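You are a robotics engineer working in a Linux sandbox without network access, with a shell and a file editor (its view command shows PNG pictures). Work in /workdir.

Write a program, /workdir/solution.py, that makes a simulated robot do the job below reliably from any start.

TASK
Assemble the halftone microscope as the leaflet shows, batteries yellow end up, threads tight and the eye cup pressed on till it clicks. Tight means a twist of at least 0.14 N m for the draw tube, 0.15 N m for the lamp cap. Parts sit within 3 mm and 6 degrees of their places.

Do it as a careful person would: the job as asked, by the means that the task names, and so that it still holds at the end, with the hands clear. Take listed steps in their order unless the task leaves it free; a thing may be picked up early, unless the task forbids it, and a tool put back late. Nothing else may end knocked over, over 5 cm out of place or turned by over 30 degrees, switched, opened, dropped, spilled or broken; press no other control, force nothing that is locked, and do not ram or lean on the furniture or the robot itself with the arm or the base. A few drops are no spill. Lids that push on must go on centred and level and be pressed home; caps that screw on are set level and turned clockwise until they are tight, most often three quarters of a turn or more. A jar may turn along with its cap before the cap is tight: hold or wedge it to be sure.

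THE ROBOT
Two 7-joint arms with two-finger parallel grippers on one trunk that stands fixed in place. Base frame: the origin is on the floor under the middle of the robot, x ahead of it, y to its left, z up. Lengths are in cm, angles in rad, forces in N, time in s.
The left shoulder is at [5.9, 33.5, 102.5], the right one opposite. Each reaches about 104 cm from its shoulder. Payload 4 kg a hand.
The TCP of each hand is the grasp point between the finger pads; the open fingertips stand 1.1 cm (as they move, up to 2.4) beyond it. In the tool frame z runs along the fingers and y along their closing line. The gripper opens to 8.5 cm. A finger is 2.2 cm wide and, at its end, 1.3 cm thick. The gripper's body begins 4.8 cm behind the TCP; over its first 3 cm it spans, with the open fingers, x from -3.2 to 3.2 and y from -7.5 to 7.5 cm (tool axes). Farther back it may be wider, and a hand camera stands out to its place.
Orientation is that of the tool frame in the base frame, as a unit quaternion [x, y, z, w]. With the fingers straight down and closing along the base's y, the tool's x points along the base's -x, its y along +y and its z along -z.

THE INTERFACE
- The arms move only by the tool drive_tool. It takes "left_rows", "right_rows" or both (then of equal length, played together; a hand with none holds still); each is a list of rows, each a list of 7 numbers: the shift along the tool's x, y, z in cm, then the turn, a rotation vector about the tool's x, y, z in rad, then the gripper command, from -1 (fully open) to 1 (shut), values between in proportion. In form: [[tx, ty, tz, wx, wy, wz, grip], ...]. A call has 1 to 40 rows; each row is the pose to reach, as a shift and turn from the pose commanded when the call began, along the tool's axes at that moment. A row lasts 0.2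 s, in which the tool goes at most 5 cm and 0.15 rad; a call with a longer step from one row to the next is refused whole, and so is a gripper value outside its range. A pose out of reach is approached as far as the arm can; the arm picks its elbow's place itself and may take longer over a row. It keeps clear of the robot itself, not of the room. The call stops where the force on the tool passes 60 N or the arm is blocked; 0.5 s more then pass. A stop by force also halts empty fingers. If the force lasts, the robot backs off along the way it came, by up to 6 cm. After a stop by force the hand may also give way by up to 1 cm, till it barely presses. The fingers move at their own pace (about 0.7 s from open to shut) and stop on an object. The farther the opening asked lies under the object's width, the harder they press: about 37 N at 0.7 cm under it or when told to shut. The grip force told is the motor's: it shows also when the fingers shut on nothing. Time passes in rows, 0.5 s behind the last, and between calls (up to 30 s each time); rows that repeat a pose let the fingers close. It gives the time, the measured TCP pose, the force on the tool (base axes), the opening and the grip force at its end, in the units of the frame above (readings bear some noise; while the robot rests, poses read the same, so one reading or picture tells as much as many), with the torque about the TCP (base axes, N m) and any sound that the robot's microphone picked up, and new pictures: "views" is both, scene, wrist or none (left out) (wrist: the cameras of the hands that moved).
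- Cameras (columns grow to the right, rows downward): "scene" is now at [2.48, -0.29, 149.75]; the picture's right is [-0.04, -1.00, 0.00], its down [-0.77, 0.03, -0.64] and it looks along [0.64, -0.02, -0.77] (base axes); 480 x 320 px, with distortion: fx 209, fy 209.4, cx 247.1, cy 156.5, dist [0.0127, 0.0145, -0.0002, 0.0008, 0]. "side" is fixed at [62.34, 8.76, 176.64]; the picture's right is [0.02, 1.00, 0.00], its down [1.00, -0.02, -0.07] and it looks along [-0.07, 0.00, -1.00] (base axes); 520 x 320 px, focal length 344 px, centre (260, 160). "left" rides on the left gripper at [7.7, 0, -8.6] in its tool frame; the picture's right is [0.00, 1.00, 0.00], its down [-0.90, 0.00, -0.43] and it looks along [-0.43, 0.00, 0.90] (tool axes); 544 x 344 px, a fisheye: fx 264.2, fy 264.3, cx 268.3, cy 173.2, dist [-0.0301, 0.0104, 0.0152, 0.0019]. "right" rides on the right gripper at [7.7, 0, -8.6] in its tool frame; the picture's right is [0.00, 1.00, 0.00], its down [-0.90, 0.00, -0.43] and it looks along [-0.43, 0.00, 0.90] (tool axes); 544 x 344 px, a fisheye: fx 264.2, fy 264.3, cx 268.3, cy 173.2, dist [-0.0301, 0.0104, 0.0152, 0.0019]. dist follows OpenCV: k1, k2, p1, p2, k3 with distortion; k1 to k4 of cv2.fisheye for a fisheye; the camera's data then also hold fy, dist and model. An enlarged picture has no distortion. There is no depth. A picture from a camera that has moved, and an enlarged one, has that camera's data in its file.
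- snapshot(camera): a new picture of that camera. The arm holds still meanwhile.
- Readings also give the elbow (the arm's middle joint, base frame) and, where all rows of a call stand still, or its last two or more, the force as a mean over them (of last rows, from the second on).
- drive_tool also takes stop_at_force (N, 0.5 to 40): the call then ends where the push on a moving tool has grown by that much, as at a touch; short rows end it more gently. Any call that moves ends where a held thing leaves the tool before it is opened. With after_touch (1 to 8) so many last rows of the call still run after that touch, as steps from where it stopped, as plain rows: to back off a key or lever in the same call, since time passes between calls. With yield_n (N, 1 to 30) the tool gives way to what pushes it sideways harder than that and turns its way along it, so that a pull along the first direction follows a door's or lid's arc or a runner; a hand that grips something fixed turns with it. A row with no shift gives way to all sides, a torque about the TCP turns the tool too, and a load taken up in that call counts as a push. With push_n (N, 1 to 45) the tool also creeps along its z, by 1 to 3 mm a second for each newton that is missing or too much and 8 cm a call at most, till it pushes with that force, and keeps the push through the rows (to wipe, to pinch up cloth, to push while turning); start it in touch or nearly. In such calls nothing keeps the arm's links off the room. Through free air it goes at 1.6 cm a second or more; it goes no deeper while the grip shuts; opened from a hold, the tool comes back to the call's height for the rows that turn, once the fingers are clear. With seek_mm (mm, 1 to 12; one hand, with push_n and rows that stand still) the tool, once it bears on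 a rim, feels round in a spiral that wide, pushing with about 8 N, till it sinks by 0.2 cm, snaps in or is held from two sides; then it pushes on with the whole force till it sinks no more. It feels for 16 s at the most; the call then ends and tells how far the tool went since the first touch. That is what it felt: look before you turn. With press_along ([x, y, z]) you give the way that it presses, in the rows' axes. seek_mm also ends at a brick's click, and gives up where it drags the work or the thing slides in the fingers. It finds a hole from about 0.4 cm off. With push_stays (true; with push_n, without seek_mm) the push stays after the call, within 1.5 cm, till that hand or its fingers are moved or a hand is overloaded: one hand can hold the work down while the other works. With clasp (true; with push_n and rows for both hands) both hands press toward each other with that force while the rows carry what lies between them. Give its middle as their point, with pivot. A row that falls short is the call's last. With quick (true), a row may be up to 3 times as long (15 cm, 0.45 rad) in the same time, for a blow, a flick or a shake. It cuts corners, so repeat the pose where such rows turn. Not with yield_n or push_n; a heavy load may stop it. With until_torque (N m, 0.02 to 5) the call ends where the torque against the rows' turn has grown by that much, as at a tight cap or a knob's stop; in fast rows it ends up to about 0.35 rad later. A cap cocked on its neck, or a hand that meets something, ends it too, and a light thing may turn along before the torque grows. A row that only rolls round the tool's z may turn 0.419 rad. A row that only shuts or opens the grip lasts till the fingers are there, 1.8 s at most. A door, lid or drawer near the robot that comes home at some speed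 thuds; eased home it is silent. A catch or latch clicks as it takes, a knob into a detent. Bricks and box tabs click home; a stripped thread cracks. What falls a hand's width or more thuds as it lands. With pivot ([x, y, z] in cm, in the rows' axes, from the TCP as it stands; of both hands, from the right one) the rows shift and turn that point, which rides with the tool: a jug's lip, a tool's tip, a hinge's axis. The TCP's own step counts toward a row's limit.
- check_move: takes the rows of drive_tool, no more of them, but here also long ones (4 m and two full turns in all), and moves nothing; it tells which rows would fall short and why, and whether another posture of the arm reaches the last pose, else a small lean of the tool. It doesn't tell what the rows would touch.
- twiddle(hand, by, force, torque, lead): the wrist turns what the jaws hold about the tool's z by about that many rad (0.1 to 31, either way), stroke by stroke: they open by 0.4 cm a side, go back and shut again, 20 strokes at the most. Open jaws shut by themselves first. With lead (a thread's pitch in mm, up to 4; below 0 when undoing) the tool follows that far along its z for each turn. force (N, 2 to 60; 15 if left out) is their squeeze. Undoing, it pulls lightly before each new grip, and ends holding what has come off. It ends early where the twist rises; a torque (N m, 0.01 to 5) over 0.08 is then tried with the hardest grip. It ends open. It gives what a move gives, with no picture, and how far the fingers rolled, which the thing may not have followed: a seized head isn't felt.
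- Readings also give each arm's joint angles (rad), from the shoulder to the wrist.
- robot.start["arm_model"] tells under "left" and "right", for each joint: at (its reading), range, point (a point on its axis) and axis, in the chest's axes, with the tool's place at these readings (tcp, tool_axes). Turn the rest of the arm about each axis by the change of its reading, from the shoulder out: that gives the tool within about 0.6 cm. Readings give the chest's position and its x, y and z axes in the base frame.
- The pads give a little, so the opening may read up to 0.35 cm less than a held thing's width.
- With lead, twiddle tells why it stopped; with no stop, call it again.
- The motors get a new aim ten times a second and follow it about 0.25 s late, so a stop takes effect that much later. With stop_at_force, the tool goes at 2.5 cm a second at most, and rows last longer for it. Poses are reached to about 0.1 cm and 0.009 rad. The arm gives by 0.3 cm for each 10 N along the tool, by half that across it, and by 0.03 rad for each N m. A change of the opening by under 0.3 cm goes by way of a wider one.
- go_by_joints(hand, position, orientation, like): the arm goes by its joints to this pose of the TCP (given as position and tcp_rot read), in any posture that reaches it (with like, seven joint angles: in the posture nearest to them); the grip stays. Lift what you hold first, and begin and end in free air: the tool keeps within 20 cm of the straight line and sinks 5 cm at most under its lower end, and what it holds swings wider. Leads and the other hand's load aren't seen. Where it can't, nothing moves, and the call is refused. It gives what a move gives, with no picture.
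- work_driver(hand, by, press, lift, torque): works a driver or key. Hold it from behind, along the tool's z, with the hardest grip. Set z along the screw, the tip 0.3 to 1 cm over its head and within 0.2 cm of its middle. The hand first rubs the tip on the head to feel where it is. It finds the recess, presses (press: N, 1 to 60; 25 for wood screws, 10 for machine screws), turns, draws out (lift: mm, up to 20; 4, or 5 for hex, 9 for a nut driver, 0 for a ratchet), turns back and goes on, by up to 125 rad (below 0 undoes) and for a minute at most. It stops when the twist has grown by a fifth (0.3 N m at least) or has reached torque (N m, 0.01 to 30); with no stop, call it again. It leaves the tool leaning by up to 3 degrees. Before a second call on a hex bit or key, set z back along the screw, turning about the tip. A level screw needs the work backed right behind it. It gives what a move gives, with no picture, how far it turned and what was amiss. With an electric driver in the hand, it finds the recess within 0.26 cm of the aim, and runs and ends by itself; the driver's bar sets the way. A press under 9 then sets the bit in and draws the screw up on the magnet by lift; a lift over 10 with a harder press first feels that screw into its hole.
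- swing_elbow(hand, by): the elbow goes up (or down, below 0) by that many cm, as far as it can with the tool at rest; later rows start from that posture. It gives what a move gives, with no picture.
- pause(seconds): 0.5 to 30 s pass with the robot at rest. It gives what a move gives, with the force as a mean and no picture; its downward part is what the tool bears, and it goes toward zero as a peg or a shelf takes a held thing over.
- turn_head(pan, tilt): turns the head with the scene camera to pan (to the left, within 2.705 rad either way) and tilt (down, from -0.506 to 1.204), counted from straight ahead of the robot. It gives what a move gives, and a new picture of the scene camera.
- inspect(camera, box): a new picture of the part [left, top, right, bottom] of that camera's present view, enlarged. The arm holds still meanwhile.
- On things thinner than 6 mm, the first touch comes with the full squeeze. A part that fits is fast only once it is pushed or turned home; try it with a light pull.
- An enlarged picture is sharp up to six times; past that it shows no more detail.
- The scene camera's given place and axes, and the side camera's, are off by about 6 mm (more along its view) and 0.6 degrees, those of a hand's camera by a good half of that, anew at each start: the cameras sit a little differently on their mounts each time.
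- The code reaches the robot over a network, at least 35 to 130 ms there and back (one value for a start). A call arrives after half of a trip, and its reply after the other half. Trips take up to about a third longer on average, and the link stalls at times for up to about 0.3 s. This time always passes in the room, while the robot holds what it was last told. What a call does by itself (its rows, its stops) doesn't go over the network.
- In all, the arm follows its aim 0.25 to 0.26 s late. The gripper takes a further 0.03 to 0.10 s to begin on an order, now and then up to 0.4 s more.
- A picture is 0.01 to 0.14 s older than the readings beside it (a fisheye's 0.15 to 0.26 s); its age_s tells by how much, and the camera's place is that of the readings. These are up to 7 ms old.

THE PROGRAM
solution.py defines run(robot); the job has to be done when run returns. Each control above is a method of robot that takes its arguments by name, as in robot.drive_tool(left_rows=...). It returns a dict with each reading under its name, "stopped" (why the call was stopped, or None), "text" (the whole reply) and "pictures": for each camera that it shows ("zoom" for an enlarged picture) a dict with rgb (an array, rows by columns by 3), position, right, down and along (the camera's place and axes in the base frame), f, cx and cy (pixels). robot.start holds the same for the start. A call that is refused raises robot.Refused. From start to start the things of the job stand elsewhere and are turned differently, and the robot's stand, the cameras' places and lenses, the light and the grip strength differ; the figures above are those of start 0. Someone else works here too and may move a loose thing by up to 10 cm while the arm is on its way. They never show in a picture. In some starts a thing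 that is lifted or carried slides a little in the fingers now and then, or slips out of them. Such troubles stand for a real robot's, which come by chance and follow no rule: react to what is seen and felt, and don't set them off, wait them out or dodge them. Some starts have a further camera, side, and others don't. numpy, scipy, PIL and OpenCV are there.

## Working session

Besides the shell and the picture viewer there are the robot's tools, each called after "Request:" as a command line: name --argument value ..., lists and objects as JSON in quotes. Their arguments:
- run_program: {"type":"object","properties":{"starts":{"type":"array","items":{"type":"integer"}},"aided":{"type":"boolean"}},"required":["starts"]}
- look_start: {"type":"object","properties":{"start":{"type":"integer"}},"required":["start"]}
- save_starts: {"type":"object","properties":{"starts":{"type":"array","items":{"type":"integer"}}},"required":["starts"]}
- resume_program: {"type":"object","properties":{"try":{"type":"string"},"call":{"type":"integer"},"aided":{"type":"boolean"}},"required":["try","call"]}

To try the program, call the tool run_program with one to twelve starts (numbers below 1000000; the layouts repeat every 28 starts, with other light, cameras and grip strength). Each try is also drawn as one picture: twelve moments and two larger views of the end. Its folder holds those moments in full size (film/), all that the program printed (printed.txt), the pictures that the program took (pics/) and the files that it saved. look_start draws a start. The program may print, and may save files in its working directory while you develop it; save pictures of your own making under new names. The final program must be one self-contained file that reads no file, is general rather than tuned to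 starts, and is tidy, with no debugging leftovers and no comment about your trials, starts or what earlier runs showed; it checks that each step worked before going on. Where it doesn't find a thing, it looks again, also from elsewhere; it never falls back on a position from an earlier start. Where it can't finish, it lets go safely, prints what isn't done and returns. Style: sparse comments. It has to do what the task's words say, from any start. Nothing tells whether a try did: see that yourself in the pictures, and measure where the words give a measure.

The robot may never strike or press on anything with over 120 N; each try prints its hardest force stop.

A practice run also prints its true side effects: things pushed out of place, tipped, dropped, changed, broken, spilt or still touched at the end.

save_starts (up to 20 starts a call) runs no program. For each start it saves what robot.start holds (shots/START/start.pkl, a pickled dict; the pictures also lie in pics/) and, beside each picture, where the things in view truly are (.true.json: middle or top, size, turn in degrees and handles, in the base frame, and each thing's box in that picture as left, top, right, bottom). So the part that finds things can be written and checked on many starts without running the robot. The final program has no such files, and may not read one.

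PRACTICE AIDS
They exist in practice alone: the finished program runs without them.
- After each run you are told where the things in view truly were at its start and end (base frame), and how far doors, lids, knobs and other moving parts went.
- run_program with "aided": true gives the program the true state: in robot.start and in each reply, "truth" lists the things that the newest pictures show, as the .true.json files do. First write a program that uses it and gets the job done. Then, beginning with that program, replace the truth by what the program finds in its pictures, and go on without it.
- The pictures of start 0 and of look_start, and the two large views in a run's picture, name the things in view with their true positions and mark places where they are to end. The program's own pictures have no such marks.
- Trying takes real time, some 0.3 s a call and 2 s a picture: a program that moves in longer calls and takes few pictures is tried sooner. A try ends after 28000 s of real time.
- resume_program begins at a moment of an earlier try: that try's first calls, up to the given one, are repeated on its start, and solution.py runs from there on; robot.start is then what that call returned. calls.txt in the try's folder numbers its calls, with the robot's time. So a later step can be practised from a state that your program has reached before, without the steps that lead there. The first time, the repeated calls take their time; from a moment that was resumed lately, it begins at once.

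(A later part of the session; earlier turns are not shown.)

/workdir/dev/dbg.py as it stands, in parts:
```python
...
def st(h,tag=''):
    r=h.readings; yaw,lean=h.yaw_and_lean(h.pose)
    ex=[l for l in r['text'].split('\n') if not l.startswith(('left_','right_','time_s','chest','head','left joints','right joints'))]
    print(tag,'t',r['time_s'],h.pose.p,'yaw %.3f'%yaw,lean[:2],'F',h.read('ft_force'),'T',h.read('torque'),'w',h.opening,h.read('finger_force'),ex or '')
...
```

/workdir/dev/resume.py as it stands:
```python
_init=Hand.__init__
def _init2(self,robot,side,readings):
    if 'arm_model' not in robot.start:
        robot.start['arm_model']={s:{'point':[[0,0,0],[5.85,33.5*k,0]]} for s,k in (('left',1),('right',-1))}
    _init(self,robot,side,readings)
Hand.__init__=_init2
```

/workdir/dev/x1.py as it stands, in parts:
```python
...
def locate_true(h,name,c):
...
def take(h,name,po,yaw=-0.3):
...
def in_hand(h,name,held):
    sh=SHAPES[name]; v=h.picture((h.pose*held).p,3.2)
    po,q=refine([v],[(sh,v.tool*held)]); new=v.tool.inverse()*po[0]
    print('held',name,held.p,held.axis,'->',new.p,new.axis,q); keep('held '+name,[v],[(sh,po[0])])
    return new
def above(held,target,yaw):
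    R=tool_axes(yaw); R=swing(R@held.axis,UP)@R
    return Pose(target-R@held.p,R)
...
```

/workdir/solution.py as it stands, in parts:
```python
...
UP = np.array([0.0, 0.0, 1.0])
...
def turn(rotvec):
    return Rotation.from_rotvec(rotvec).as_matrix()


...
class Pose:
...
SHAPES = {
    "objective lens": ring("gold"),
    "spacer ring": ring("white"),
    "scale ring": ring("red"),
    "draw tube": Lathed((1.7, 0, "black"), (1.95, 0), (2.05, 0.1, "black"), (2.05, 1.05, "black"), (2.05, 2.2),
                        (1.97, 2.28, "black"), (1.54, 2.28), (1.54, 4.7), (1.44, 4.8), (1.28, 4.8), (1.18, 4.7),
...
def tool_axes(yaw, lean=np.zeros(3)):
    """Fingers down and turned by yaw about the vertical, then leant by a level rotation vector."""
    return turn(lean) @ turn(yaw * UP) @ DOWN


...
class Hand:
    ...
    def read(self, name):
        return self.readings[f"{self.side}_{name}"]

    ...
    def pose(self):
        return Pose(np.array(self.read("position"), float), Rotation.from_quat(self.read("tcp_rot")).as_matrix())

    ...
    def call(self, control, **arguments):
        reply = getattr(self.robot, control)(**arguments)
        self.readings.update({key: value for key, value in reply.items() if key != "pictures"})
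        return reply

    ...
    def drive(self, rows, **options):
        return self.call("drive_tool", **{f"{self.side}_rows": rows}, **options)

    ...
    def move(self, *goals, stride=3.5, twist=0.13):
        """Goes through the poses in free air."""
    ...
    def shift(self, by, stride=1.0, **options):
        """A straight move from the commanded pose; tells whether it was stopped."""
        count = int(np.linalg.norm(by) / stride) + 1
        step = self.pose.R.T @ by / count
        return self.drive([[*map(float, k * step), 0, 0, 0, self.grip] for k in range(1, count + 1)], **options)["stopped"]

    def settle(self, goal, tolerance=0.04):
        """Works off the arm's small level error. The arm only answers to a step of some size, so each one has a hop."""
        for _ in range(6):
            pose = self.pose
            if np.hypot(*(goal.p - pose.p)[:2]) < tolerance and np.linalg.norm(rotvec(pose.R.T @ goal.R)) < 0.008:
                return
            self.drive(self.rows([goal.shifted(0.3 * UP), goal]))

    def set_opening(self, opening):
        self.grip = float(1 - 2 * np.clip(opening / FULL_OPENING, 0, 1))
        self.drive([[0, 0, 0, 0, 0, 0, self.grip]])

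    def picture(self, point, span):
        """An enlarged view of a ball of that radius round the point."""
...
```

```bash
cd /workdir && cut -c1-200 runs/012_start4/printed.txt | head -50; tail -2 runs/012_start4/calls.txt
```

```text
start t 192.3 [ 58.46 -43.79  86.09] yaw -5.089 [0.008 0.02 ] F [0.2, -1.7, 7.3] T [-0.05, -0.4, -0.02] w 3.08 30.7 
open t 193.8 [ 58.45 -43.79  86.09] yaw -5.091 [0.008 0.02 ] F [-0.4, -0.2, 0.7] T [0.02, -0.02, 0.01] w 4.2 0.1 
back t 206.7 [ 58.39 -43.75  86.26] yaw -0.399 [-0.004  0.003] F [-0.1, -0.8, -0.4] T [0.0, 0.02, -0.03] w 4.2 0.1 
shut t 207.9 [ 58.4  -43.72  86.29] yaw -0.399 [-0.002  0.   ] F [-0.6, 1.0, -0.5] T [0.05, -0.02, 0.04] w 3.01 30.8 
turn t 209.3 [ 58.41 -43.72  86.28] yaw -0.795 [-0.002  0.001] F [-0.5, 2.1, 4.9] T [-0.01, 0.07, -0.01] w 3.01 30.8 
turn t 210.7 [ 58.42 -43.71  86.27] yaw -1.197 [-0.001  0.003] F [-1.3, 2.2, 6.6] T [0.01, 0.1, 0.03] w 3.01 30.8 
turn t 212.0 [ 58.42 -43.71  86.26] yaw -1.596 [0.001 0.001] F [-0.5, 1.9, 4.9] T [0.05, 0.05, 0.04] w 3.01 30.7 
turn t 213.4 [ 58.43 -43.72  86.25] yaw -1.996 [0.003 0.002] F [-1.3, 2.7, 6.7] T [0.02, 0.11, 0.04] w 3.01 31.3 
turn t 214.8 [ 58.43 -43.73  86.25] yaw -2.396 [ 0.004 -0.   ] F [0.1, 2.7, 5.1] T [-0.04, 0.07, 0.02] w 3.01 30.6 
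turn t 216.2 [ 58.43 -43.74  86.24] yaw -2.796 [ 0.004 -0.001] F [-1.1, 3.0, 4.6] T [-0.06, 0.1, 0.05] w 3.01 30.5 
turn t 217.6 [ 58.43 -43.74  86.23] yaw -3.198 [ 0.004 -0.002] F [-1.3, 3.6, 4.3] T [0.01, 0.01, 0.06] w 3.01 30.4 
turn t 219.0 [ 58.42 -43.75  86.22] yaw -3.601 [ 0.001 -0.004] F [-2.3, 2.6, 6.2] T [-0.01, 0.1, 0.02] w 3.01 30.9 
turn t 220.4 [ 58.42 -43.75  86.22] yaw -3.997 [ 0.001 -0.003] F [-1.8, 2.0, 6.8] T [-0.01, 0.13, 0.03] w 3.01 30.5 
turn t 221.7 [ 58.42 -43.75  86.21] yaw -4.401 [ 0.    -0.003] F [-1.4, 0.8, 4.6] T [0.0, 0.05, 0.02] w 3.01 30.8 
turn t 223.1 [ 58.42 -43.77  86.2 ] yaw -4.796 [-0.    -0.003] F [-2.1, 1.3, 5.3] T [0.02, 0.09, -0.03] w 3.01 30.7 
turn t 224.5 [ 58.42 -43.77  86.19] yaw -5.197 [-0.002 -0.001] F [-1.1, 0.8, 5.0] T [0.0, 0.12, 0.05] w 3.01 30.6 
open t 226.4 [ 58.42 -43.76  86.19] yaw -5.197 [-0.002 -0.001] F [0.0, -0.1, 0.1] T [0.0, -0.01, -0.02] w 4.24 0.0 
back t 235.8 [ 58.41 -43.75  86.3 ] yaw -0.401 [-0.004 -0.001] F [1.0, 0.8, -0.4] T [0.01, -0.01, -0.01] w 4.24 0.1 
shut t 237.0 [ 58.41 -43.74  86.33] yaw -0.401 [-0.005 -0.003] F [-0.2, -0.4, -0.1] T [0.0, 0.02, -0.02] w 3.04 30.6 
turn t 238.3 [ 58.45 -43.77  86.31] yaw -0.801 [-0.007 -0.001] F [-1.8, 1.5, 7.0] T [0.01, 0.11, 0.04] w 3.0 30.8 
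turn t 239.7 [ 58.44 -43.78  86.31] yaw -1.201 [-0.01 -0.  ] F [-1.9, 0.0, 5.4] T [0.01, 0.07, 0.03] w 3.0 31.1 
turn t 241.1 [ 58.43 -43.78  86.3 ] yaw -1.596 [-0.007  0.004] F [-2.0, 0.5, 5.8] T [0.04, 0.03, -0.03] w 3.0 30.7 
turn t 242.5 [ 58.41 -43.78  86.29] yaw -2.000 [-0.007  0.003] F [-1.6, 0.5, 4.3] T [0.08, 0.3, 0.0] w 3.0 30.6 
turn t 244.0 [ 58.4  -43.77  86.28] yaw -2.401 [-0.003  0.003] F [-2.5, 0.0, 5.2] T [0.03, 0.14, 0.06] w 3.0 31.0 
turn t 245.4 [ 58.39 -43.76  86.27] yaw -2.798 [-0.002  0.002] F [-2.0, 0.1, 5.3] T [0.03, 0.07, 0.03] w 3.0 31.5 
turn t 246.8 [ 58.39 -43.75  86.26] yaw -3.202 [-0.002  0.002] F [-2.0, 0.9, 5.7] T [0.02, 0.1, 0.02] w 3.0 31.4 
turn t 248.2 [ 58.39 -43.74  86.25] yaw -3.601 [-0.001  0.002] F [-2.9, 1.2, 5.5] T [0.01, 0.1, 0.02] w 3.0 31.5 
turn t 249.8 [ 58.4  -43.72  86.25] yaw -4.000 [-0.002  0.001] F [-2.1, 0.7, 7.5] T [0.0, 0.08, 0.05] w 3.0 31.1 
turn t 251.1 [ 58.41 -43.7   86.24] yaw -4.399 [-0.002  0.001] F [-2.0, 0.4, 4.0] T [-0.02, 0.12, -0.02] w 3.0 30.9 
turn t 252.5 [ 58.43 -43.69  86.23] yaw -4.799 [-0.001 -0.001] F [-3.3, 1.9, 6.4] T [-0.05, 0.15, 0.01] w 3.0 30.8 
turn t 253.9 [ 58.45 -43.7   86.22] yaw -5.201 [-0.003  0.001] F [-1.8, 2.0, 7.0] T [-0.03, 0.09, 0.04] w 3.0 30.8 
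open t 255.3 [ 58.44 -43.7   86.22] yaw -5.201 [-0.003  0.001] F [-0.9, 0.1, 0.1] T [-0.03, -0.01, 0.02] w 4.23 0.0 
back t 263.5 [ 58.4  -43.75  86.28] yaw -0.401 [ 0.003 -0.005] F [-0.2, -0.9, -0.1] T [-0.02, 0.02, 0.01] w 4.23 0.1 
shut t 264.5 [ 58.41 -43.74  86.28] yaw -0.401 [ 0.004 -0.003] F [1.1, 0.9, 0.0] T [-0.01, 0.01, 0.02] w 3.08 30.9 
turn t 265.9 [ 58.41 -43.73  86.27] yaw -0.804 [ 0.    -0.004] F [-1.7, 0.4, 4.7] T [0.07, 0.03, 0.03] w 3.08 30.6 
turn t 267.3 [ 58.42 -43.73  86.26] yaw -1.204 [ 0.002 -0.001] F [-2.0, -0.4, 5.9] T [0.07, 0.09, 0.01] w 3.08 30.7 
turn t 268.7 [ 58.42 -43.73  86.25] yaw -1.602 [-0.    -0.003] F [-1.8, 1.2, 5.0] T [0.04, 0.09, 0.0] w 3.08 30.3 
turn t 270.1 [ 58.42 -43.73  86.24] yaw -2.003 [-0.002 -0.001] F [-2.3, 0.4, 7.0] T [0.04, 0.11, 0.05] w 3.08 30.8 
turn t 271.4 [ 58.43 -43.73  86.23] yaw -2.401 [-0.002 -0.001] F [-2.1, 0.9, 6.4] T [0.04, 0.05, 0.03] w 3.07 30.9 
turn t 272.8 [ 58.42 -43.73  86.23] yaw -2.802 [-0.002 -0.002] F [-2.3, 1.1, 4.0] T [0.0, 0.11, -0.01] w 3.07 30.9 
turn t 274.2 [ 58.43 -43.74  86.23] yaw -3.202 [-0.002 -0.004] F [-2.3, 0.3, 3.9] T [0.01, 0.03, 0.01] w 3.07 30.9 
turn t 275.6 [ 58.43 -43.75  86.21] yaw -3.608 [ 0.001 -0.004] F [-1.7, 0.0, 6.2] T [0.02, 0.09, 0.0] w 3.07 30.6 
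turn t 277.0 [ 58.44 -43.75  86.2 ] yaw -4.002 [ 0.002 -0.001] F [-2.4, 2.3, 6.3] T [0.02, 0.09, -0.01] w 3.07 31.0 
turn t 278.4 [ 58.43 -43.75  86.2 ] yaw -4.406 [-0.001 -0.002] F [-1.7, 0.4, 6.7] T [-0.01, 0.15, 0.0] w 3.07 30.7 
turn t 279.8 [ 58.43 -43.75  86.19] yaw -4.802 [-0.001 -0.001] F [-1.9, 1.2, 6.6] T [0.0, 0.13, 0.04] w 3.07 31.0 
turn t 281.2 [ 58.42 -43.76  86.18] yaw -5.205 [ 0.006 -0.006] F [-1.6, 1.1, 5.0] T [0.1, 0.06, 0.04] w 3.07 30.4 
[('microscope stand', [60.2, -41.6, 79.8], 50.0, 0), ('draw tube', [58.4, -43.7, 83.3], -49.0, 0)]
181 281.2 s drive_tool
182 281.2 s snapshot
```

```bash
cd /workdir && cat > dev/x2.py <<'E'
def show(robot):
    r=robot.snapshot(camera='right'); print([(t['name'],t['centre'],t['yaw'],t['tilt']) for t in r['truth'] if 'draw' in t['name'] or 'stand' in t['name']])
def run(robot):
    rd=dict(robot.start); h=Hand(robot,'right',rd)
    h.lens.mount=Pose(np.array([0.177,0.039,-0.220]),turn([-0.00331,-0.00119,0.00217])); h.lens.offset=np.array([0.076,0.013,0.014])
    st(h,'start')
    h.set_opening(4.2); st(h,'open')
    g=Pose(np.array([58.4,-43.745,86.2]),tool_axes(-2.4)); h.move(g,twist=0.14); h.settle(g); st(h,'back')
    for k in range(4):
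        r=h.call('twiddle',hand='right',by=12,force=15,torque=0.2,lead=1.5); st(h,'tw'); print(r['text'][-600:]); show(robot)
        if r['stopped']: break
E
cat src/*.py dev/dbg.py dev/resume.py dev/x2.py > solution.py
```

```text
(no output)
```

Request:
resume_program --try "012_start4" --call 181 --aided true

```text
start 4: the program ran to its end; ended at 307 s after 7 calls; force stops 0; side effects: none; picture: runs/013_start4/film.png
truly, at the start (base frame, cm): microscope stand middle [60.2, -41.6, 79.8], turned 50.0 degrees; objective lens middle [48.8, -18.4, 74.7], turned -34.0 degrees; spacer ring middle [57.6, -22.9, 74.7], turned -80.0 degrees; scale ring middle [54.6, 6.8, 75.6], turned 89.0 degrees; eyepiece middle [62.7, -18.2, 76.0], turned -37.0 degrees; lamp battery middle [71.5, -6.4, 76.5], turned 51.0 degrees; lamp battery middle [71.0, -24.6, 76.5], turned -57.0 degrees; draw tube middle [76.8, -30.9, 76.4], turned -42.0 degrees; eye cup middle [47.6, 4.1, 75.6], turned 162.0 degrees; lamp cap middle [47.1, -13.3, 75.5], turned 162.0 degrees; microscope parts board middle [59.0, -1.0, 75.5], turned -90.0 degrees
truly, at the end (base frame, cm): microscope stand middle [60.2, -41.6, 79.8], turned 49.0 degrees; eyepiece middle [62.7, -18.2, 76.0], turned -37.0 degrees; lamp battery middle [71.5, -6.4, 76.5], turned 51.0 degrees; lamp battery middle [71.0, -24.6, 76.5], turned -57.0 degrees; draw tube middle [58.4, -43.7, 83.2], turned 134.0 degrees; eye cup middle [47.6, 3.8, 75.6], turned 154.0 degrees; lamp cap middle [47.2, -13.3, 75.5], turned 160.0 degrees; large printing plate middle [95.6, -62.5, 74.0], turned -90.0 degrees; microscope parts board middle [59.1, -1.5, 75.5], turned -89.0 degrees
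start t 280.8 [ 58.43 -43.75  86.16] yaw -5.201 [-0.002 -0.001] F [-1.0, 0.8, 6.5] T [-0.02, 0.08, 0.0] w 3.04 30.7 
open t 282.2 [ 58.43 -43.75  86.15] yaw -5.204 [-0.002 -0.001] F [-0.4, -0.2, 0.7] T [0.02, -0.02, 0.01] w 4.16 0.1 
back t 289.6 [ 58.42 -43.73  86.27] yaw -2.403 [ 0.001 -0.004] F [0.8, 0.1, -0.4] T [-0.01, -0.02, 0.02] w 4.16 0.1 
   ! 306.4 right twiddle ['fingers rolled: 2.88', 'strokes: 3', 'stopped: the twist at the wrist rose to the torque asked for'] 
tw t 306.4 [ 58.43 -43.74  86.22] yaw -4.308 [0.005 0.004] F [-0.5, -0.3, 0.0] T [0.02, -0.01, 0.0] w 4.63 0.0 ['fingers rolled: 2.88', 'strokes: 3', 'stopped: the twist at the wrist rose to the torque asked for']
lbow: [11.77, 39.34, 143.77]
right_position: [58.43, -43.74, 86.22]
right_tcp_rot: [0.835, -0.551, -0.003, -0.001]
right_ft_force: [-0.5, -0.3, 0.0]
right_mean force: [-0.13, 0.04, -0.05]
right_torque: [0.02, -0.01, 0.0]
right_width: 4.63
right_finger_force: 0.0
right_joint angles: [-0.023, 0.719, 0.318, 1.452, -0.248, 1.016, -0.766]
right_elbow: [33.77, -34.12, 134.01]
chest position: [-0.01, -0.01, 102.49]
chest axes: [[1.0, 0.0, 0.0], [0.0, 1.0, 0.0], [0.0, 0.0, 1.0]]
head pan, tilt: [-0.344, 0.899]
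fingers rolled: 2.88
strokes: 3
stopped: the twist at the wrist rose to the torque asked for
[('microscope stand', [60.2, -41.6, 79.8], 49.0, 0), ('draw tube', [58.4, -43.7, 83.2], 134.0, 0)]
```

```bash
cd /workdir && cat > dev/x2.py <<'E'
def show(robot):
    r=robot.snapshot(camera='right'); print([(t['name'],t['centre'],t['yaw'],t['tilt']) for t in r['truth'] if 'draw' in t['name'] or 'stand' in t['name']])
def run(robot):
    rd=dict(robot.start); h=Hand(robot,'right',rd)
    st(h,'start')
    g=Pose(np.array([58.4,-43.745,86.0]),tool_axes(-2.4)); h.move(g,twist=0.14); h.settle(g); st(h,'back')
    h.set_opening(0); st(h,'shut')
    for k in range(8):
        r=h.drive([[0,0,0,0,0,0.02,1]]*3); st(h,'turn')
    show(robot)
    for k in range(10):
        r=h.drive([[0,0,0,0,0,0.02,1]]*3,push_n=20); st(h,'turn20')
    show(robot)
    for k in range(10):
        r=h.drive([[0,0,0,0,0,0.02,1]]*3,push_n=40); st(h,'turn40')
    show(robot)
E
cat src/*.py dev/dbg.py dev/resume.py dev/x2.py > solution.py; tail -2 runs/013_start4/calls.txt
```

```text
187 306.4 s twiddle
188 306.5 s snapshot
```

Request:
resume_program --try "013_start4" --call 187 --aided true

```text
start 4: the program ran to its end; ended at 347 s after 35 calls; force stops 0; side effects: ms tube is still touched; picture: runs/014_start4/film.png
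truly, at the start (base frame, cm): microscope stand middle [60.2, -41.6, 79.8], turned 50.0 degrees; objective lens middle [48.8, -18.4, 74.7], turned -34.0 degrees; spacer ring middle [57.6, -22.9, 74.7], turned -80.0 degrees; scale ring middle [54.6, 6.8, 75.6], turned 89.0 degrees; eyepiece middle [62.7, -18.2, 76.0], turned -37.0 degrees; lamp battery middle [71.5, -6.4, 76.5], turned 51.0 degrees; lamp battery middle [71.0, -24.6, 76.5], turned -57.0 degrees; draw tube middle [76.8, -30.9, 76.4], turned -42.0 degrees; eye cup middle [47.6, 4.1, 75.6], turned 162.0 degrees; lamp cap middle [47.1, -13.3, 75.5], turned 162.0 degrees; microscope parts board middle [59.0, -1.0, 75.5], turned -90.0 degrees
truly, at the end (base frame, cm): microscope stand middle [60.2, -41.6, 79.8], turned 50.0 degrees; eyepiece middle [62.7, -18.2, 76.0], turned -37.0 degrees; lamp battery middle [71.5, -6.4, 76.5], turned 51.0 degrees; lamp battery middle [71.0, -24.6, 76.5], turned -57.0 degrees; draw tube middle [58.4, -43.7, 83.2], turned 135.0 degrees; eye cup middle [47.6, 3.8, 75.6], turned 154.0 degrees; lamp cap middle [47.2, -13.3, 75.5], turned 160.0 degrees; large printing plate middle [95.6, -62.5, 74.0], turned -90.0 degrees; microscope parts board middle [59.1, -1.5, 75.5], turned -89.0 degrees
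6] T [0.03, 0.15, 0.19] w 2.97 30.2 
turn20 t 325.3 [ 58.41 -43.74  85.99] yaw -2.589 [-0.004 -0.001] F [-4.9, -0.1, 19.9] T [0.02, 0.08, 0.18] w 2.97 30.8 
turn20 t 326.5 [ 58.43 -43.76  85.98] yaw -2.615 [ 0.001 -0.002] F [-5.5, 0.4, 20.5] T [-0.01, 0.07, 0.2] w 2.97 30.6 
turn20 t 327.7 [ 58.44 -43.74  85.95] yaw -2.634 [-0.002 -0.007] F [-4.8, -0.6, 18.6] T [-0.04, 0.1, 0.22] w 2.97 31.0 
turn20 t 328.9 [ 58.45 -43.74  85.93] yaw -2.649 [-0.001 -0.002] F [-4.3, -0.4, 18.8] T [0.01, 0.08, 0.42] w 2.97 30.8 
turn20 t 330.1 [ 58.45 -43.71  85.9 ] yaw -2.669 [-0.002 -0.007] F [-6.1, 0.0, 20.6] T [0.02, 0.21, 0.33] w 3.05 30.9 
turn20 t 331.3 [ 58.49 -43.7   85.75] yaw -2.690 [-0.002 -0.002] F [-5.6, 0.1, 17.9] T [0.01, 0.13, 0.22] w 3.05 30.7 
turn20 t 332.5 [ 58.51 -43.69  85.52] yaw -2.716 [-0.001 -0.006] F [-3.3, -0.7, 16.7] T [0.05, 0.08, 0.15] w 3.05 30.5 
turn20 t 333.7 [ 58.53 -43.7   85.39] yaw -2.735 [ 0.001 -0.004] F [-3.3, 0.2, 18.7] T [-0.02, 0.08, 0.19] w 3.05 31.3 
turn20 t 334.9 [ 58.54 -43.7   85.38] yaw -2.745 [-0.002 -0.002] F [-5.0, -0.9, 20.9] T [0.0, 0.12, 0.45] w 3.06 30.9 
[('microscope stand', [60.2, -41.6, 79.8], 50.0, 0), ('draw tube', [58.4, -43.7, 83.2], 135.0, 0)]
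turn40 t 336.2 [ 58.54 -43.7   85.37] yaw -2.763 [-0.001 -0.006] F [-9.5, -0.7, 36.8] T [0.06, 0.3, 0.54] w 3.06 31.0 
turn40 t 337.4 [ 58.55 -43.7   85.36] yaw -2.777 [-0.001 -0.006] F [-9.8, 0.0, 40.7] T [0.11, 0.39, 0.64] w 3.06 30.6 
turn40 t 338.6 [ 58.57 -43.7   85.36] yaw -2.800 [-0.001 -0.004] F [-9.9, -0.6, 40.0] T [0.07, 0.4, 0.7] w 3.06 30.4 
turn40 t 339.8 [ 58.6  -43.69  85.37] yaw -2.822 [-0.001 -0.004] F [-9.9, 1.5, 39.6] T [0.1, 0.38, 0.66] w 3.06 30.0 
turn40 t 341.0 [ 58.61 -43.69  85.37] yaw -2.834 [-0.001 -0.004] F [-8.8, 0.6, 39.9] T [0.09, 0.4, 0.69] w 3.06 31.4 
turn40 t 342.2 [ 58.62 -43.69  85.37] yaw -2.861 [-0.001 -0.01 ] F [-7.5, 0.4, 40.1] T [0.07, 0.32, 0.63] w 3.06 30.3 
turn40 t 343.3 [ 58.64 -43.69  85.36] yaw -2.881 [-0.    -0.012] F [-7.6, -0.7, 39.2] T [0.07, 0.34, 0.63] w 3.06 30.4 
turn40 t 344.5 [ 58.66 -43.69  85.34] yaw -2.903 [ 0.001 -0.012] F [-7.7, 0.1, 39.4] T [0.05, 0.28, 0.57] w 3.06 31.0 
turn40 t 345.7 [ 58.68 -43.69  85.34] yaw -2.919 [ 0.002 -0.014] F [-7.3, -0.2, 39.3] T [0.11, 0.37, 0.56] w 3.06 30.6 
turn40 t 346.9 [ 58.71 -43.7   85.34] yaw -2.945 [ 0.001 -0.012] F [-7.1, 0.7, 39.6] T [0.05, 0.32, 0.51] w 3.06 30.9 
[('microscope stand', [60.2, -41.6, 79.8], 50.0, 0), ('draw tube', [58.4, -43.7, 83.2], 135.0, 0)]
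```

```bash
cd /workdir && cut -c1-200 runs/014_start4/printed.txt | head -18
```

```text
start t 306.8 [ 58.43 -43.75  86.21] yaw -4.325 [-0.001  0.003] F [-0.7, -0.4, -0.7] T [0.0, -0.01, -0.02] w 4.69 0.1 ['fingers rolled: 2.897', 'strokes: 3', 'stopped: the twist at the wrist rose to t
back t 312.1 [ 58.42 -43.75  85.93] yaw -2.405 [-0.003 -0.003] F [-0.6, 0.4, -0.1] T [-0.01, 0.0, 0.01] w 4.69 0.1 
shut t 313.3 [ 58.37 -43.79  86.04] yaw -2.401 [ 0.003 -0.003] F [-2.0, -2.3, 1.9] T [-0.01, -0.01, -0.03] w 3.07 30.7 
turn t 314.5 [ 58.38 -43.78  86.04] yaw -2.411 [ 0.003 -0.003] F [-0.5, -0.7, 2.5] T [0.01, -0.01, 0.1] w 3.07 31.0 
turn t 315.7 [ 58.4  -43.76  86.04] yaw -2.437 [ 0.002 -0.006] F [-0.2, -1.1, 2.7] T [-0.02, 0.0, 0.09] w 3.02 30.5 
turn t 316.9 [ 58.39 -43.76  86.03] yaw -2.458 [ 0.003 -0.003] F [1.7, -1.1, 1.2] T [0.0, 0.01, 0.01] w 3.02 30.6 
turn t 318.1 [ 58.38 -43.77  86.02] yaw -2.480 [ 0.003 -0.001] F [1.9, -1.3, 1.4] T [0.04, 0.02, 0.02] w 3.02 31.1 
turn t 319.3 [ 58.38 -43.76  86.02] yaw -2.492 [ 0.003 -0.003] F [2.3, -3.6, 2.2] T [0.0, 0.02, 0.22] w 2.97 30.0 
turn t 320.5 [ 58.39 -43.76  86.02] yaw -2.511 [ 0.003 -0.003] F [1.2, -0.9, 2.5] T [0.01, 0.01, 0.23] w 2.97 31.3 
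turn t 321.7 [ 58.39 -43.76  86.02] yaw -2.530 [ 0.003 -0.003] F [0.4, -1.7, 2.7] T [0.05, -0.02, 0.24] w 2.97 31.5 
turn t 322.9 [ 58.39 -43.76  86.02] yaw -2.549 [ 0.001 -0.002] F [0.0, -2.8, 3.9] T [0.02, -0.05, 0.24] w 2.97 30.9 
[('microscope stand', [60.2, -41.6, 79.8], 50.0, 0), ('draw tube', [58.4, -43.7, 83.2], 137.0, 0)]
turn20 t 324.1 [ 58.4  -43.75  86.01] yaw -2.578 [-0.003 -0.005] F [-5.3, 0.4, 19.6] T [0.03, 0.15, 0.19] w 2.97 30.2 
turn20 t 325.3 [ 58.41 -43.74  85.99] yaw -2.589 [-0.004 -0.001] F [-4.9, -0.1, 19.9] T [0.02, 0.08, 0.18] w 2.97 30.8 
turn20 t 326.5 [ 58.43 -43.76  85.98] yaw -2.615 [ 0.001 -0.002] F [-5.5, 0.4, 20.5] T [-0.01, 0.07, 0.2] w 2.97 30.6 
turn20 t 327.7 [ 58.44 -43.74  85.95] yaw -2.634 [-0.002 -0.007] F [-4.8, -0.6, 18.6] T [-0.04, 0.1, 0.22] w 2.97 31.0 
turn20 t 328.9 [ 58.45 -43.74  85.93] yaw -2.649 [-0.001 -0.002] F [-4.3, -0.4, 18.8] T [0.01, 0.08, 0.42] w 2.97 30.8 
turn20 t 330.1 [ 58.45 -43.71  85.9 ] yaw -2.669 [-0.002 -0.007] F [-6.1, 0.0, 20.6] T [0.02, 0.21, 0.33] w 3.05 30.9 
```

```bash
cd /workdir && cat > dev/x3.py <<'E'
def show(robot,*names):
    r=robot.snapshot(camera='right'); print('TRUE',[(t['name'],t['centre'],t['yaw'],t['tilt']) for t in r['truth'] if any(n in t['name'] for n in names)])
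def run(robot):
    rd=dict(robot.start); h=Hand(robot,'right',rd)
    h.lens.mount=Pose(np.array([0.177,0.039,-0.220]),turn([-0.00331,-0.00119,0.00217])); h.lens.table_colour=np.zeros(3)
    bar=np.array([58.4,-43.745,78.3]); lamp=np.array([62.904,-38.386,80.3])
    h.shift(10*UP,3)
    for name,c,topz,depth in (('eyepiece',[62.7,-18.2,76.0],85.6,1.8),('eye cup',[47.6,3.8,75.6],87.8,0.8)):
        sh=SHAPES[name]; top=np.r_[bar[:2],topz]
        po=locate_true(h,name,c); held=take(h,name,po)
        yaw=-0.6
        h.move(above(held,top+(sh.height/2+6)*UP,yaw)); h.shift(np.zeros(3))
        held=in_hand(h,name,held); held.R=np.diag([1.,-1,-1])
        g=above(held,top+(sh.height/2+0.4)*UP,yaw); h.move(g,stride=1.5); h.settle(g); print('err',h.pose.p-g.p)
        for k in range(int((depth+0.8)/0.2)+2):
            s=h.shift(-0.2*UP,0.1,stop_at_force=12); st(h,'down'); print('   bottom',(h.pose*held).p-sh.height/2*UP-top)
            if s: break
        show(robot,name)
        h.set_opening(2*sh.radius+1.5); st(h,'open'); h.shift(6*UP,3); show(robot,name)
        h.picture(top,4)
    h.set_opening(2.4)
    h.move(Pose(np.r_[bar[:2],92.3],tool_axes(-0.6)))
    for k in range(20):
        s=h.shift(-0.2*UP,0.1,stop_at_force=30); st(h,'press')
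        if s or h.read('ft_force')[2]>45: break
    h.shift(6*UP,3); show(robot,name); h.picture(top,4)
E
sed -n '1,/^def run/p' dev/x1.py | sed '$d' > dev/x1lib.py
cat src/*.py dev/dbg.py dev/resume.py dev/x1lib.py dev/x3.py > solution.py
```

```text
(no output)
```

Request:
resume_program --try "013_start4" --call 187 --aided true

```text
start 4: the program ran to its end; ended at 441 s after 108 calls; force stops 0; side effects: none; picture: runs/015_start4/film.png
truly, at the start (base frame, cm): microscope stand middle [60.2, -41.6, 79.8], turned 50.0 degrees; objective lens middle [48.8, -18.4, 74.7], turned -34.0 degrees; spacer ring middle [57.6, -22.9, 74.7], turned -80.0 degrees; scale ring middle [54.6, 6.8, 75.6], turned 89.0 degrees; eyepiece middle [62.7, -18.2, 76.0], turned -37.0 degrees; lamp battery middle [71.5, -6.4, 76.5], turned 51.0 degrees; lamp battery middle [71.0, -24.6, 76.5], turned -57.0 degrees; draw tube middle [76.8, -30.9, 76.4], turned -42.0 degrees; eye cup middle [47.6, 4.1, 75.6], turned 162.0 degrees; lamp cap middle [47.1, -13.3, 75.5], turned 162.0 degrees; microscope parts board middle [59.0, -1.0, 75.5], turned -90.0 degrees
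truly, at the end (base frame, cm): microscope stand middle [60.2, -41.6, 79.8], turned 50.0 degrees; eyepiece middle [58.5, -43.8, 85.7], turned -69.0 degrees; lamp battery middle [71.5, -6.4, 76.5], turned 51.0 degrees; lamp battery middle [71.0, -24.6, 76.5], turned -57.0 degrees; draw tube middle [58.4, -43.7, 83.3], turned 140.0 degrees; eye cup middle [58.5, -43.8, 87.9], turned 98.0 degrees; lamp cap middle [47.2, -13.3, 75.5], turned 161.0 degrees
599 [ 0.003 -0.003] F [-0.5, -0.1, -0.1] T [0.04, 0.0, -0.03] w 2.41 0.0 
press t 418.4 [ 58.4  -43.75  91.95] yaw -0.599 [ 0.003 -0.003] F [1.1, 0.2, 0.2] T [-0.02, 0.02, -0.02] w 2.41 0.0 
press t 419.6 [ 58.42 -43.73  91.76] yaw -0.599 [ 0.001 -0.004] F [0.0, 0.7, 1.0] T [-0.01, 0.01, -0.01] w 2.41 0.1 
press t 420.8 [ 58.49 -43.74  91.52] yaw -0.599 [ 0.003 -0.003] F [-0.1, -0.1, 0.2] T [0.02, 0.03, 0.0] w 2.41 0.0 
press t 422.0 [ 58.48 -43.76  91.32] yaw -0.599 [ 0.003 -0.003] F [0.2, -0.7, 0.2] T [-0.04, -0.01, 0.01] w 2.41 0.1 
press t 423.2 [ 58.41 -43.72  91.24] yaw -0.599 [ 0.001 -0.004] F [-0.3, 0.1, 2.3] T [0.02, -0.01, 0.0] w 2.41 0.1 
press t 424.4 [ 58.42 -43.72  91.23] yaw -0.599 [-0.001 -0.004] F [-0.9, -0.2, 6.0] T [-0.01, 0.02, -0.01] w 2.41 0.2 
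press t 425.6 [ 58.44 -43.72  91.22] yaw -0.599 [-0.001 -0.004] F [-4.0, 0.3, 9.5] T [-0.02, 0.13, 0.0] w 2.41 0.2 
press t 426.7 [ 58.43 -43.71  91.21] yaw -0.599 [-0.002 -0.006] F [-2.5, 0.3, 12.9] T [-0.03, 0.13, 0.01] w 2.41 0.8 
press t 427.9 [ 58.44 -43.7   91.21] yaw -0.599 [-0.002 -0.008] F [-4.0, 0.4, 15.3] T [-0.09, 0.19, 0.01] w 2.44 0.7 
press t 429.1 [ 58.45 -43.7   91.2 ] yaw -0.599 [-0.004 -0.005] F [-4.4, 0.1, 18.0] T [-0.06, 0.25, 0.0] w 2.44 2.4 
press t 430.3 [ 58.46 -43.71  91.2 ] yaw -0.597 [-0.002 -0.008] F [-3.9, 2.0, 20.0] T [0.01, 0.25, -0.01] w 2.44 2.0 
press t 431.5 [ 58.47 -43.69  91.19] yaw -0.597 [-0.003 -0.01 ] F [-6.0, 0.5, 22.3] T [-0.03, 0.27, 0.02] w 2.46 2.7 
press t 432.7 [ 58.49 -43.67  91.18] yaw -0.599 [-0.004 -0.007] F [-6.4, -0.3, 25.9] T [-0.06, 0.33, -0.03] w 2.51 3.2 
press t 433.9 [ 58.5  -43.67  91.18] yaw -0.599 [-0.007 -0.008] F [-8.1, 1.5, 28.7] T [-0.06, 0.35, 0.02] w 2.51 3.8 
press t 435.1 [ 58.53 -43.65  91.18] yaw -0.599 [-0.01  -0.005] F [-7.4, 1.6, 32.8] T [-0.01, 0.37, 0.01] w 2.58 4.5 
press t 436.3 [ 58.54 -43.64  91.18] yaw -0.599 [-0.011 -0.007] F [-10.0, 1.5, 36.0] T [-0.03, 0.42, 0.03] w 2.61 5.5 
press t 437.4 [ 58.56 -43.63  91.17] yaw -0.599 [-0.012 -0.007] F [-9.6, 0.9, 38.6] T [-0.07, 0.47, -0.03] w 2.61 5.9 
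press t 438.6 [ 58.56 -43.64  91.17] yaw -0.599 [-0.013 -0.009] F [-8.9, 1.9, 41.4] T [-0.03, 0.49, -0.03] w 2.61 5.5 
press t 439.8 [ 58.57 -43.62  91.16] yaw -0.599 [-0.016 -0.01 ] F [-9.4, 1.7, 44.7] T [-0.07, 0.59, -0.03] w 2.67 7.5 
   ! 441.1 right drive_tool ['stopped in row 3 (right hand): the held thing left the tool; the commanded pose is now the measured one'] 
TRUE [('eye cup', [58.5, -43.8, 87.9], 98.0, 0)]
```

```bash
cd /workdir && cut -c1-260 runs/015_start4/printed.txt; ls runs/015_start4 runs/015_start4/pics
```

```text
eyepiece score 0.6984177827835083 [ 62.732 -18.226  75.885] [-0.009 -0.001  1.   ] [0.673] true [ 62.7 -18.2  76. ] 1.693984031677246
shut t 331.6 [ 62.66 -18.23  78.43] yaw -0.038 [-0.006 -0.01 ] F [0.1, 0.0, -0.8] T [-0.02, 0.04, 0.02] w 2.85 31.1 
held eyepiece [-0.047  0.021  2.545] [-0.002 -0.007 -1.   ] -> [-0.168  0.004  2.633] [ 0.001 -0.003 -1.   ] [0.728]
err [0.002 0.074 0.147]
down t 346.9 [ 58.26 -43.59  90.63] yaw -0.607 [0.003 0.001] F [0.5, 0.5, -0.3] T [0.0, 0.01, -0.02] w 2.85 31.0 
   bottom [-0.003  0.069  0.396]
down t 348.1 [ 58.26 -43.6   90.37] yaw -0.609 [0.003 0.001] F [0.6, 0.1, -0.4] T [0.0, 0.04, 0.01] w 2.85 30.5 
   bottom [-0.003  0.059  0.136]
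down t 349.3 [ 58.25 -43.61  90.1 ] yaw -0.609 [0.003 0.001] F [-0.1, 0.4, 0.0] T [-0.01, -0.02, 0.01] w 2.85 31.0 
   bottom [-0.013  0.049 -0.134]
down t 350.5 [ 58.26 -43.7   89.97] yaw -0.609 [ 0.002 -0.001] F [0.6, 0.4, 0.6] T [0.01, -0.05, -0.01] w 2.85 31.0 
   bottom [ 0.002 -0.043 -0.263]
down t 351.7 [ 58.33 -43.71  89.91] yaw -0.609 [-0.001 -0.002] F [1.5, -1.1, 2.8] T [-0.08, -0.04, 0.0] w 2.85 30.4 
   bottom [ 0.076 -0.059 -0.323]
down t 352.9 [ 58.4  -43.72  89.59] yaw -0.609 [-0.001 -0.004] F [4.0, -1.2, 0.2] T [-0.04, -0.12, -0.01] w 2.85 30.9 
   bottom [ 0.151 -0.071 -0.642]
down t 354.1 [ 58.39 -43.73  89.4 ] yaw -0.609 [-0.001 -0.002] F [2.2, -2.1, 0.8] T [-0.04, -0.1, 0.01] w 2.85 31.0 
   bottom [ 0.136 -0.079 -0.833]
down t 355.2 [ 58.38 -43.75  89.21] yaw -0.609 [ 0.001 -0.003] F [3.0, -0.1, 1.3] T [-0.03, -0.08, -0.04] w 2.85 30.8 
   bottom [ 0.127 -0.094 -1.023]
down t 356.4 [ 58.38 -43.75  88.92] yaw -0.609 [ 0.001 -0.003] F [3.8, -0.4, 0.7] T [0.0, -0.1, 0.02] w 2.85 30.3 
   bottom [ 0.127 -0.094 -1.313]
down t 357.6 [ 58.36 -43.71  88.76] yaw -0.609 [-0.001 -0.004] F [2.8, -1.4, 1.1] T [-0.02, -0.05, -0.04] w 2.85 30.9 
   bottom [ 0.111 -0.061 -1.472]
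down t 358.8 [ 58.39 -43.71  88.56] yaw -0.609 [ 0.001 -0.003] F [2.6, -1.3, -0.1] T [-0.05, -0.11, -0.02] w 2.85 30.7 
   bottom [ 0.137 -0.054 -1.673]
down t 360.0 [ 58.35 -43.77  88.41] yaw -0.609 [ 0.001 -0.003] F [2.7, -0.6, 0.4] T [-0.05, -0.1, -0.04] w 2.85 31.0 
   bottom [ 0.097 -0.114 -1.823]
down t 361.2 [ 58.35 -43.72  88.24] yaw -0.609 [ 0.    -0.006] F [3.6, -1.0, 1.1] T [-0.04, -0.15, 0.0] w 2.85 30.3 
   bottom [ 0.107 -0.067 -1.992]
down t 362.4 [ 58.34 -43.76  88.09] yaw -0.609 [-0.001 -0.004] F [3.2, 0.3, 3.0] T [-0.05, -0.12, -0.01] w 2.85 30.7 
   bottom [ 0.091 -0.111 -2.142]
down t 363.6 [ 58.34 -43.75  88.09] yaw -0.609 [-0.004 -0.005] F [1.2, -1.8, 4.9] T [-0.11, -0.11, 0.01] w 2.85 31.0 
   bottom [ 0.094 -0.108 -2.142]
TRUE [('eyepiece', [58.4, -43.8, 85.7], -70.0, 0)]
open t 365.1 [ 58.33 -43.75  88.08] yaw -0.611 [-0.004 -0.005] F [0.4, 0.1, 0.2] T [0.0, -0.01, 0.01] w 4.43 0.0 
TRUE [('eyepiece', [58.4, -43.8, 85.7], -70.0, 0)]
eye cup score 0.8870038390159607 [47.609  3.836 75.494] [-0.383 -0.009  0.924] [0.661] true [47.6  3.8 75.6] 2.1240789890289307
shut t 382.7 [46.72  3.89 77.79] yaw 0.425 [ 0.009 -0.393] F [0.4, -0.5, 1.3] T [0.03, -0.02, 0.0] w 3.89 31.2 
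held eye cup [ 0.084 -0.044  2.461] [-0.001 -0.001 -1.   ] -> [-0.039 -0.006  2.509] [-0.004  0.018 -1.   ] [0.688]
err [-0.001 -0.052  0.071]
down t 400.6 [ 58.4  -43.69  91.59] yaw -0.605 [0. 0.] F [0.1, -0.3, 0.0] T [0.03, -0.02, 0.01] w 3.89 31.3 
   bottom [0.029 0.028 0.281]
down t 401.8 [ 58.38 -43.78  91.39] yaw -0.605 [0. 0.] F [0.2, -0.3, 0.2] T [0.04, 0.01, 0.02] w 3.89 30.8 
   bottom [ 0.009 -0.062  0.081]
down t 402.9 [ 58.36 -43.8   91.29] yaw -0.605 [0. 0.] F [0.4, 0.2, 1.0] T [-0.03, -0.02, 0.02] w 3.89 30.7 
   bottom [-0.011 -0.082 -0.019]
down t 404.1 [ 58.38 -43.79  90.96] yaw -0.605 [0. 0.] F [-0.2, 1.1, 0.2] T [0.02, -0.01, 0.01] w 3.89 30.4 
   bottom [ 0.009 -0.072 -0.349]
down t 405.3 [ 58.36 -43.79  90.79] yaw -0.605 [ 0.002 -0.001] F [0.4, -0.6, 0.4] T [-0.01, 0.0, -0.02] w 3.89 31.2 
   bottom [-0.01  -0.067 -0.519]
down t 406.5 [ 58.41 -43.71  90.55] yaw -0.605 [0. 0.] F [0.4, -0.4, -0.3] T [0.0, -0.01, -0.02] w 3.89 30.5 
   bottom [ 0.039  0.008 -0.759]
down t 407.7 [ 58.39 -43.8   90.39] yaw -0.605 [0. 0.] F [0.1, 0.5, 0.2] T [0.04, 0.01, 0.01] w 3.89 31.0 
   bottom [ 0.019 -0.082 -0.919]
down t 408.9 [ 58.43 -43.78  90.28] yaw -0.605 [ 0.002 -0.001] F [-0.7, 0.7, 2.6] T [0.04, -0.01, 0.0] w 3.89 30.7 
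   bottom [ 0.06  -0.057 -1.029]
   ! 410.1 right drive_tool ['heard: snap'] 
down t 410.1 [ 58.41 -43.73  90.23] yaw -0.605 [ 0.002 -0.007] F [1.9, 0.0, 3.2] T [0.1, -0.05, -0.02] w 3.89 30.6 ['heard: snap']
   bottom [ 0.056 -0.007 -1.078]
down t 411.2 [ 58.44 -43.74  90.23] yaw -0.605 [ 0.004 -0.001] F [-2.0, -0.1, 7.3] T [0.08, 0.04, 0.02] w 3.89 30.6 
   bottom [ 0.072 -0.012 -1.079]
TRUE [('eye cup', [58.4, -43.7, 87.9], 98.0, 1)]
open t 412.8 [ 58.44 -43.73  90.23] yaw -0.605 [ 0.002 -0.001] F [-0.4, -1.1, 0.3] T [-0.02, 0.03, -0.01] w 5.47 0.1 
TRUE [('eye cup', [58.4, -43.7, 87.9], 98.0, 0)]
press t 417.2 [ 58.46 -43.65  92.19] yaw -0.599 [ 0.003 -0.003] F [-0.5, -0.1, -0.1] T [0.04, 0.0, -0.03] w 2.41 0.0 
press t 418.4 [ 58.4  -43.75  91.95] yaw -0.599 [ 0.003 -0.003] F [1.1, 0.2, 0.2] T [-0.02, 0.02, -0.02] w 2.41 0.0 
press t 419.6 [ 58.42 -43.73  91.76] yaw -0.599 [ 0.001 -0.004] F [0.0, 0.7, 1.0] T [-0.01, 0.01, -0.01] w 2.41 0.1 
press t 420.8 [ 58.49 -43.74  91.52] yaw -0.599 [ 0.003 -0.003] F [-0.1, -0.1, 0.2] T [0.02, 0.03, 0.0] w 2.41 0.0 
press t 422.0 [ 58.48 -43.76  91.32] yaw -0.599 [ 0.003 -0.003] F [0.2, -0.7, 0.2] T [-0.04, -0.01, 0.01] w 2.41 0.1 
press t 423.2 [ 58.41 -43.72  91.24] yaw -0.599 [ 0.001 -0.004] F [-0.3, 0.1, 2.3] T [0.02, -0.01, 0.0] w 2.41 0.1 
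press t 424.4 [ 58.42 -43.72  91.23] yaw -0.599 [-0.001 -0.004] F [-0.9, -0.2, 6.0] T [-0.01, 0.02, -0.01] w 2.41 0.2 
press t 425.6 [ 58.44 -43.72  91.22] yaw -0.599 [-0.001 -0.004] F [-4.0, 0.3, 9.5] T [-0.02, 0.13, 0.0] w 2.41 0.2 
press t 426.7 [ 58.43 -43.71  91.21] yaw -0.599 [-0.002 -0.006] F [-2.5, 0.3, 12.9] T [-0.03, 0.13, 0.01] w 2.41 0.8 
press t 427.9 [ 58.44 -43.7   91.21] yaw -0.599 [-0.002 -0.008] F [-4.0, 0.4, 15.3] T [-0.09, 0.19, 0.01] w 2.44 0.7 
press t 429.1 [ 58.45 -43.7   91.2 ] yaw -0.599 [-0.004 -0.005] F [-4.4, 0.1, 18.0] T [-0.06, 0.25, 0.0] w 2.44 2.4 
press t 430.3 [ 58.46 -43.71  91.2 ] yaw -0.597 [-0.002 -0.008] F [-3.9, 2.0, 20.0] T [0.01, 0.25, -0.01] w 2.44 2.0 
press t 431.5 [ 58.47 -43.69  91.19] yaw -0.597 [-0.003 -0.01 ] F [-6.0, 0.5, 22.3] T [-0.03, 0.27, 0.02] w 2.46 2.7 
press t 432.7 [ 58.49 -43.67  91.18] yaw -0.599 [-0.004 -0.007] F [-6.4, -0.3, 25.9] T [-0.06, 0.33, -0.03] w 2.51 3.2 
press t 433.9 [ 58.5  -43.67  91.18] yaw -0.599 [-0.007 -0.008] F [-8.1, 1.5, 28.7] T [-0.06, 0.35, 0.02] w 2.51 3.8 
press t 435.1 [ 58.53 -43.65  91.18] yaw -0.599 [-0.01  -0.005] F [-7.4, 1.6, 32.8] T [-0.01, 0.37, 0.01] w 2.58 4.5 
press t 436.3 [ 58.54 -43.64  91.18] yaw -0.599 [-0.011 -0.007] F [-10.0, 1.5, 36.0] T [-0.03, 0.42, 0.03] w 2.61 5.5 
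press t 437.4 [ 58.56 -43.63  91.17] yaw -0.599 [-0.012 -0.007] F [-9.6, 0.9, 38.6] T [-0.07, 0.47, -0.03] w 2.61 5.9 
press t 438.6 [ 58.56 -43.64  91.17] yaw -0.599 [-0.013 -0.009] F [-8.9, 1.9, 41.4] T [-0.03, 0.49, -0.03] w 2.61 5.5 
press t 439.8 [ 58.57 -43.62  91.16] yaw -0.599 [-0.016 -0.01 ] F [-9.4, 1.7, 44.7] T [-0.07, 0.59, -0.03] w 2.67 7.5 
   ! 441.1 right drive_tool ['stopped in row 3 (right hand): the held thing left the tool; the commanded pose is now the measured one'] 
TRUE [('eye cup', [58.5, -43.8, 87.9], 98.0, 0)]
runs/015_start4:
calls.txt
film
film.png
fit_01_eyepiece.jpg
fit_02_eyepiece.jpg
fit_03_held_eyepiece.jpg
fit_04_eye_cup.jpg
fit_05_eye_cup.jpg
fit_06_held_eye_cup.jpg
pics
printed.txt
solution.py

runs/015_start4/pics:
230_zoom.json
230_zoom.png
233_zoom.json
233_zoom.png
245_zoom.json
245_zoom.png
270_right.json
270_right.png
273_right.json
273_right.png
274_zoom.json
274_zoom.png
277_zoom.json
277_zoom.png
280_zoom.json
280_zoom.png
290_zoom.json
290_zoom.png
309_right.json
309_right.png
312_right.json
312_right.png
313_zoom.json
313_zoom.png
338_right.json
338_right.png
339_zoom.json
339_zoom.png
```

```bash
cd /workdir && cat > dev/x3.py <<'E'
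def show(robot,*names):
    r=robot.snapshot(camera='right'); print('TRUE',[(t['name'],t['centre'],t['yaw'],t['tilt']) for t in r['truth'] if any(n in t['name'] for n in names)])
HOLD['battery']=1.0
def run(robot):
    rd=dict(robot.start); h=Hand(robot,'right',rd)
    h.lens.mount=Pose(np.array([0.177,0.039,-0.220]),turn([-0.00331,-0.00119,0.00217])); h.lens.table_colour=np.zeros(3)
    bar=np.array([58.4,-43.745,78.3]); lamp=np.array([62.904,-38.386,80.3])
    h.shift(6*UP,3)
    for name,c,topz,depth in (('battery',[71.0,-24.6,76.5],85.6,3.6),('battery',[71.5,-6.4,76.5],85.6,3.6),('lamp cap',[47.2,-13.3,75.5],85.6,0.8)):
        sh=SHAPES[name]; top=np.r_[lamp[:2],topz]
        po=locate_true(h,name,c); held=take(h,name,po)
        yaw=-0.4
        h.move(above(held,top+(sh.height/2+6)*UP,yaw)); h.shift(np.zeros(3))
        new=in_hand(h,name,held); held.R=np.diag([1.,-1,-1]); held.p[1]=0
        g=above(held,top+(sh.height/2+0.4)*UP,yaw); h.move(g,stride=1.5); h.settle(g); print('err',h.pose.p-g.p)
        if name=='lamp cap': break
        for k in range(4):
            s=h.shift(-1.0*UP,0.2,stop_at_force=5); st(h,'down'); print('   bottom',(h.pose*held).p-sh.height/2*UP-top)
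            if s: break
        show(robot,name)
        h.set_opening(2*sh.radius+1.5); st(h,'open'); h.shift(6*UP,3); show(robot,name)
        h.picture(top,3)
    s=h.shift(-1.4*UP,0.2,stop_at_force=4); st(h,'down'); print('   bottom',(h.pose*held).p-sh.height/2*UP-top); show(robot,name)
    for stroke in range(6):
        for k in range(3):
            r=h.drive([[0,0,0,0,0,0.2*j,1] for j in range(1,9)],push_n=5,until_torque=0.2); st(h,'turn')
            if r['stopped']: break
        show(robot,name,'stand')
        if r['stopped']: break
        h.set_opening(4.2); st(h,'open')
        g=Pose(np.r_[lamp[:2],h.pose.p[2]],tool_axes(-0.4)); h.move(g,twist=0.14); h.settle(g); st(h,'back')
        h.set_opening(0); st(h,'shut')
E
cat src/*.py dev/dbg.py dev/resume.py dev/x1lib.py dev/x3.py > solution.py; tail -3 runs/015_start4/calls.txt
```

```text
293 441.1 s drive_tool
294 441.2 s snapshot
295 441.3 s inspect
```

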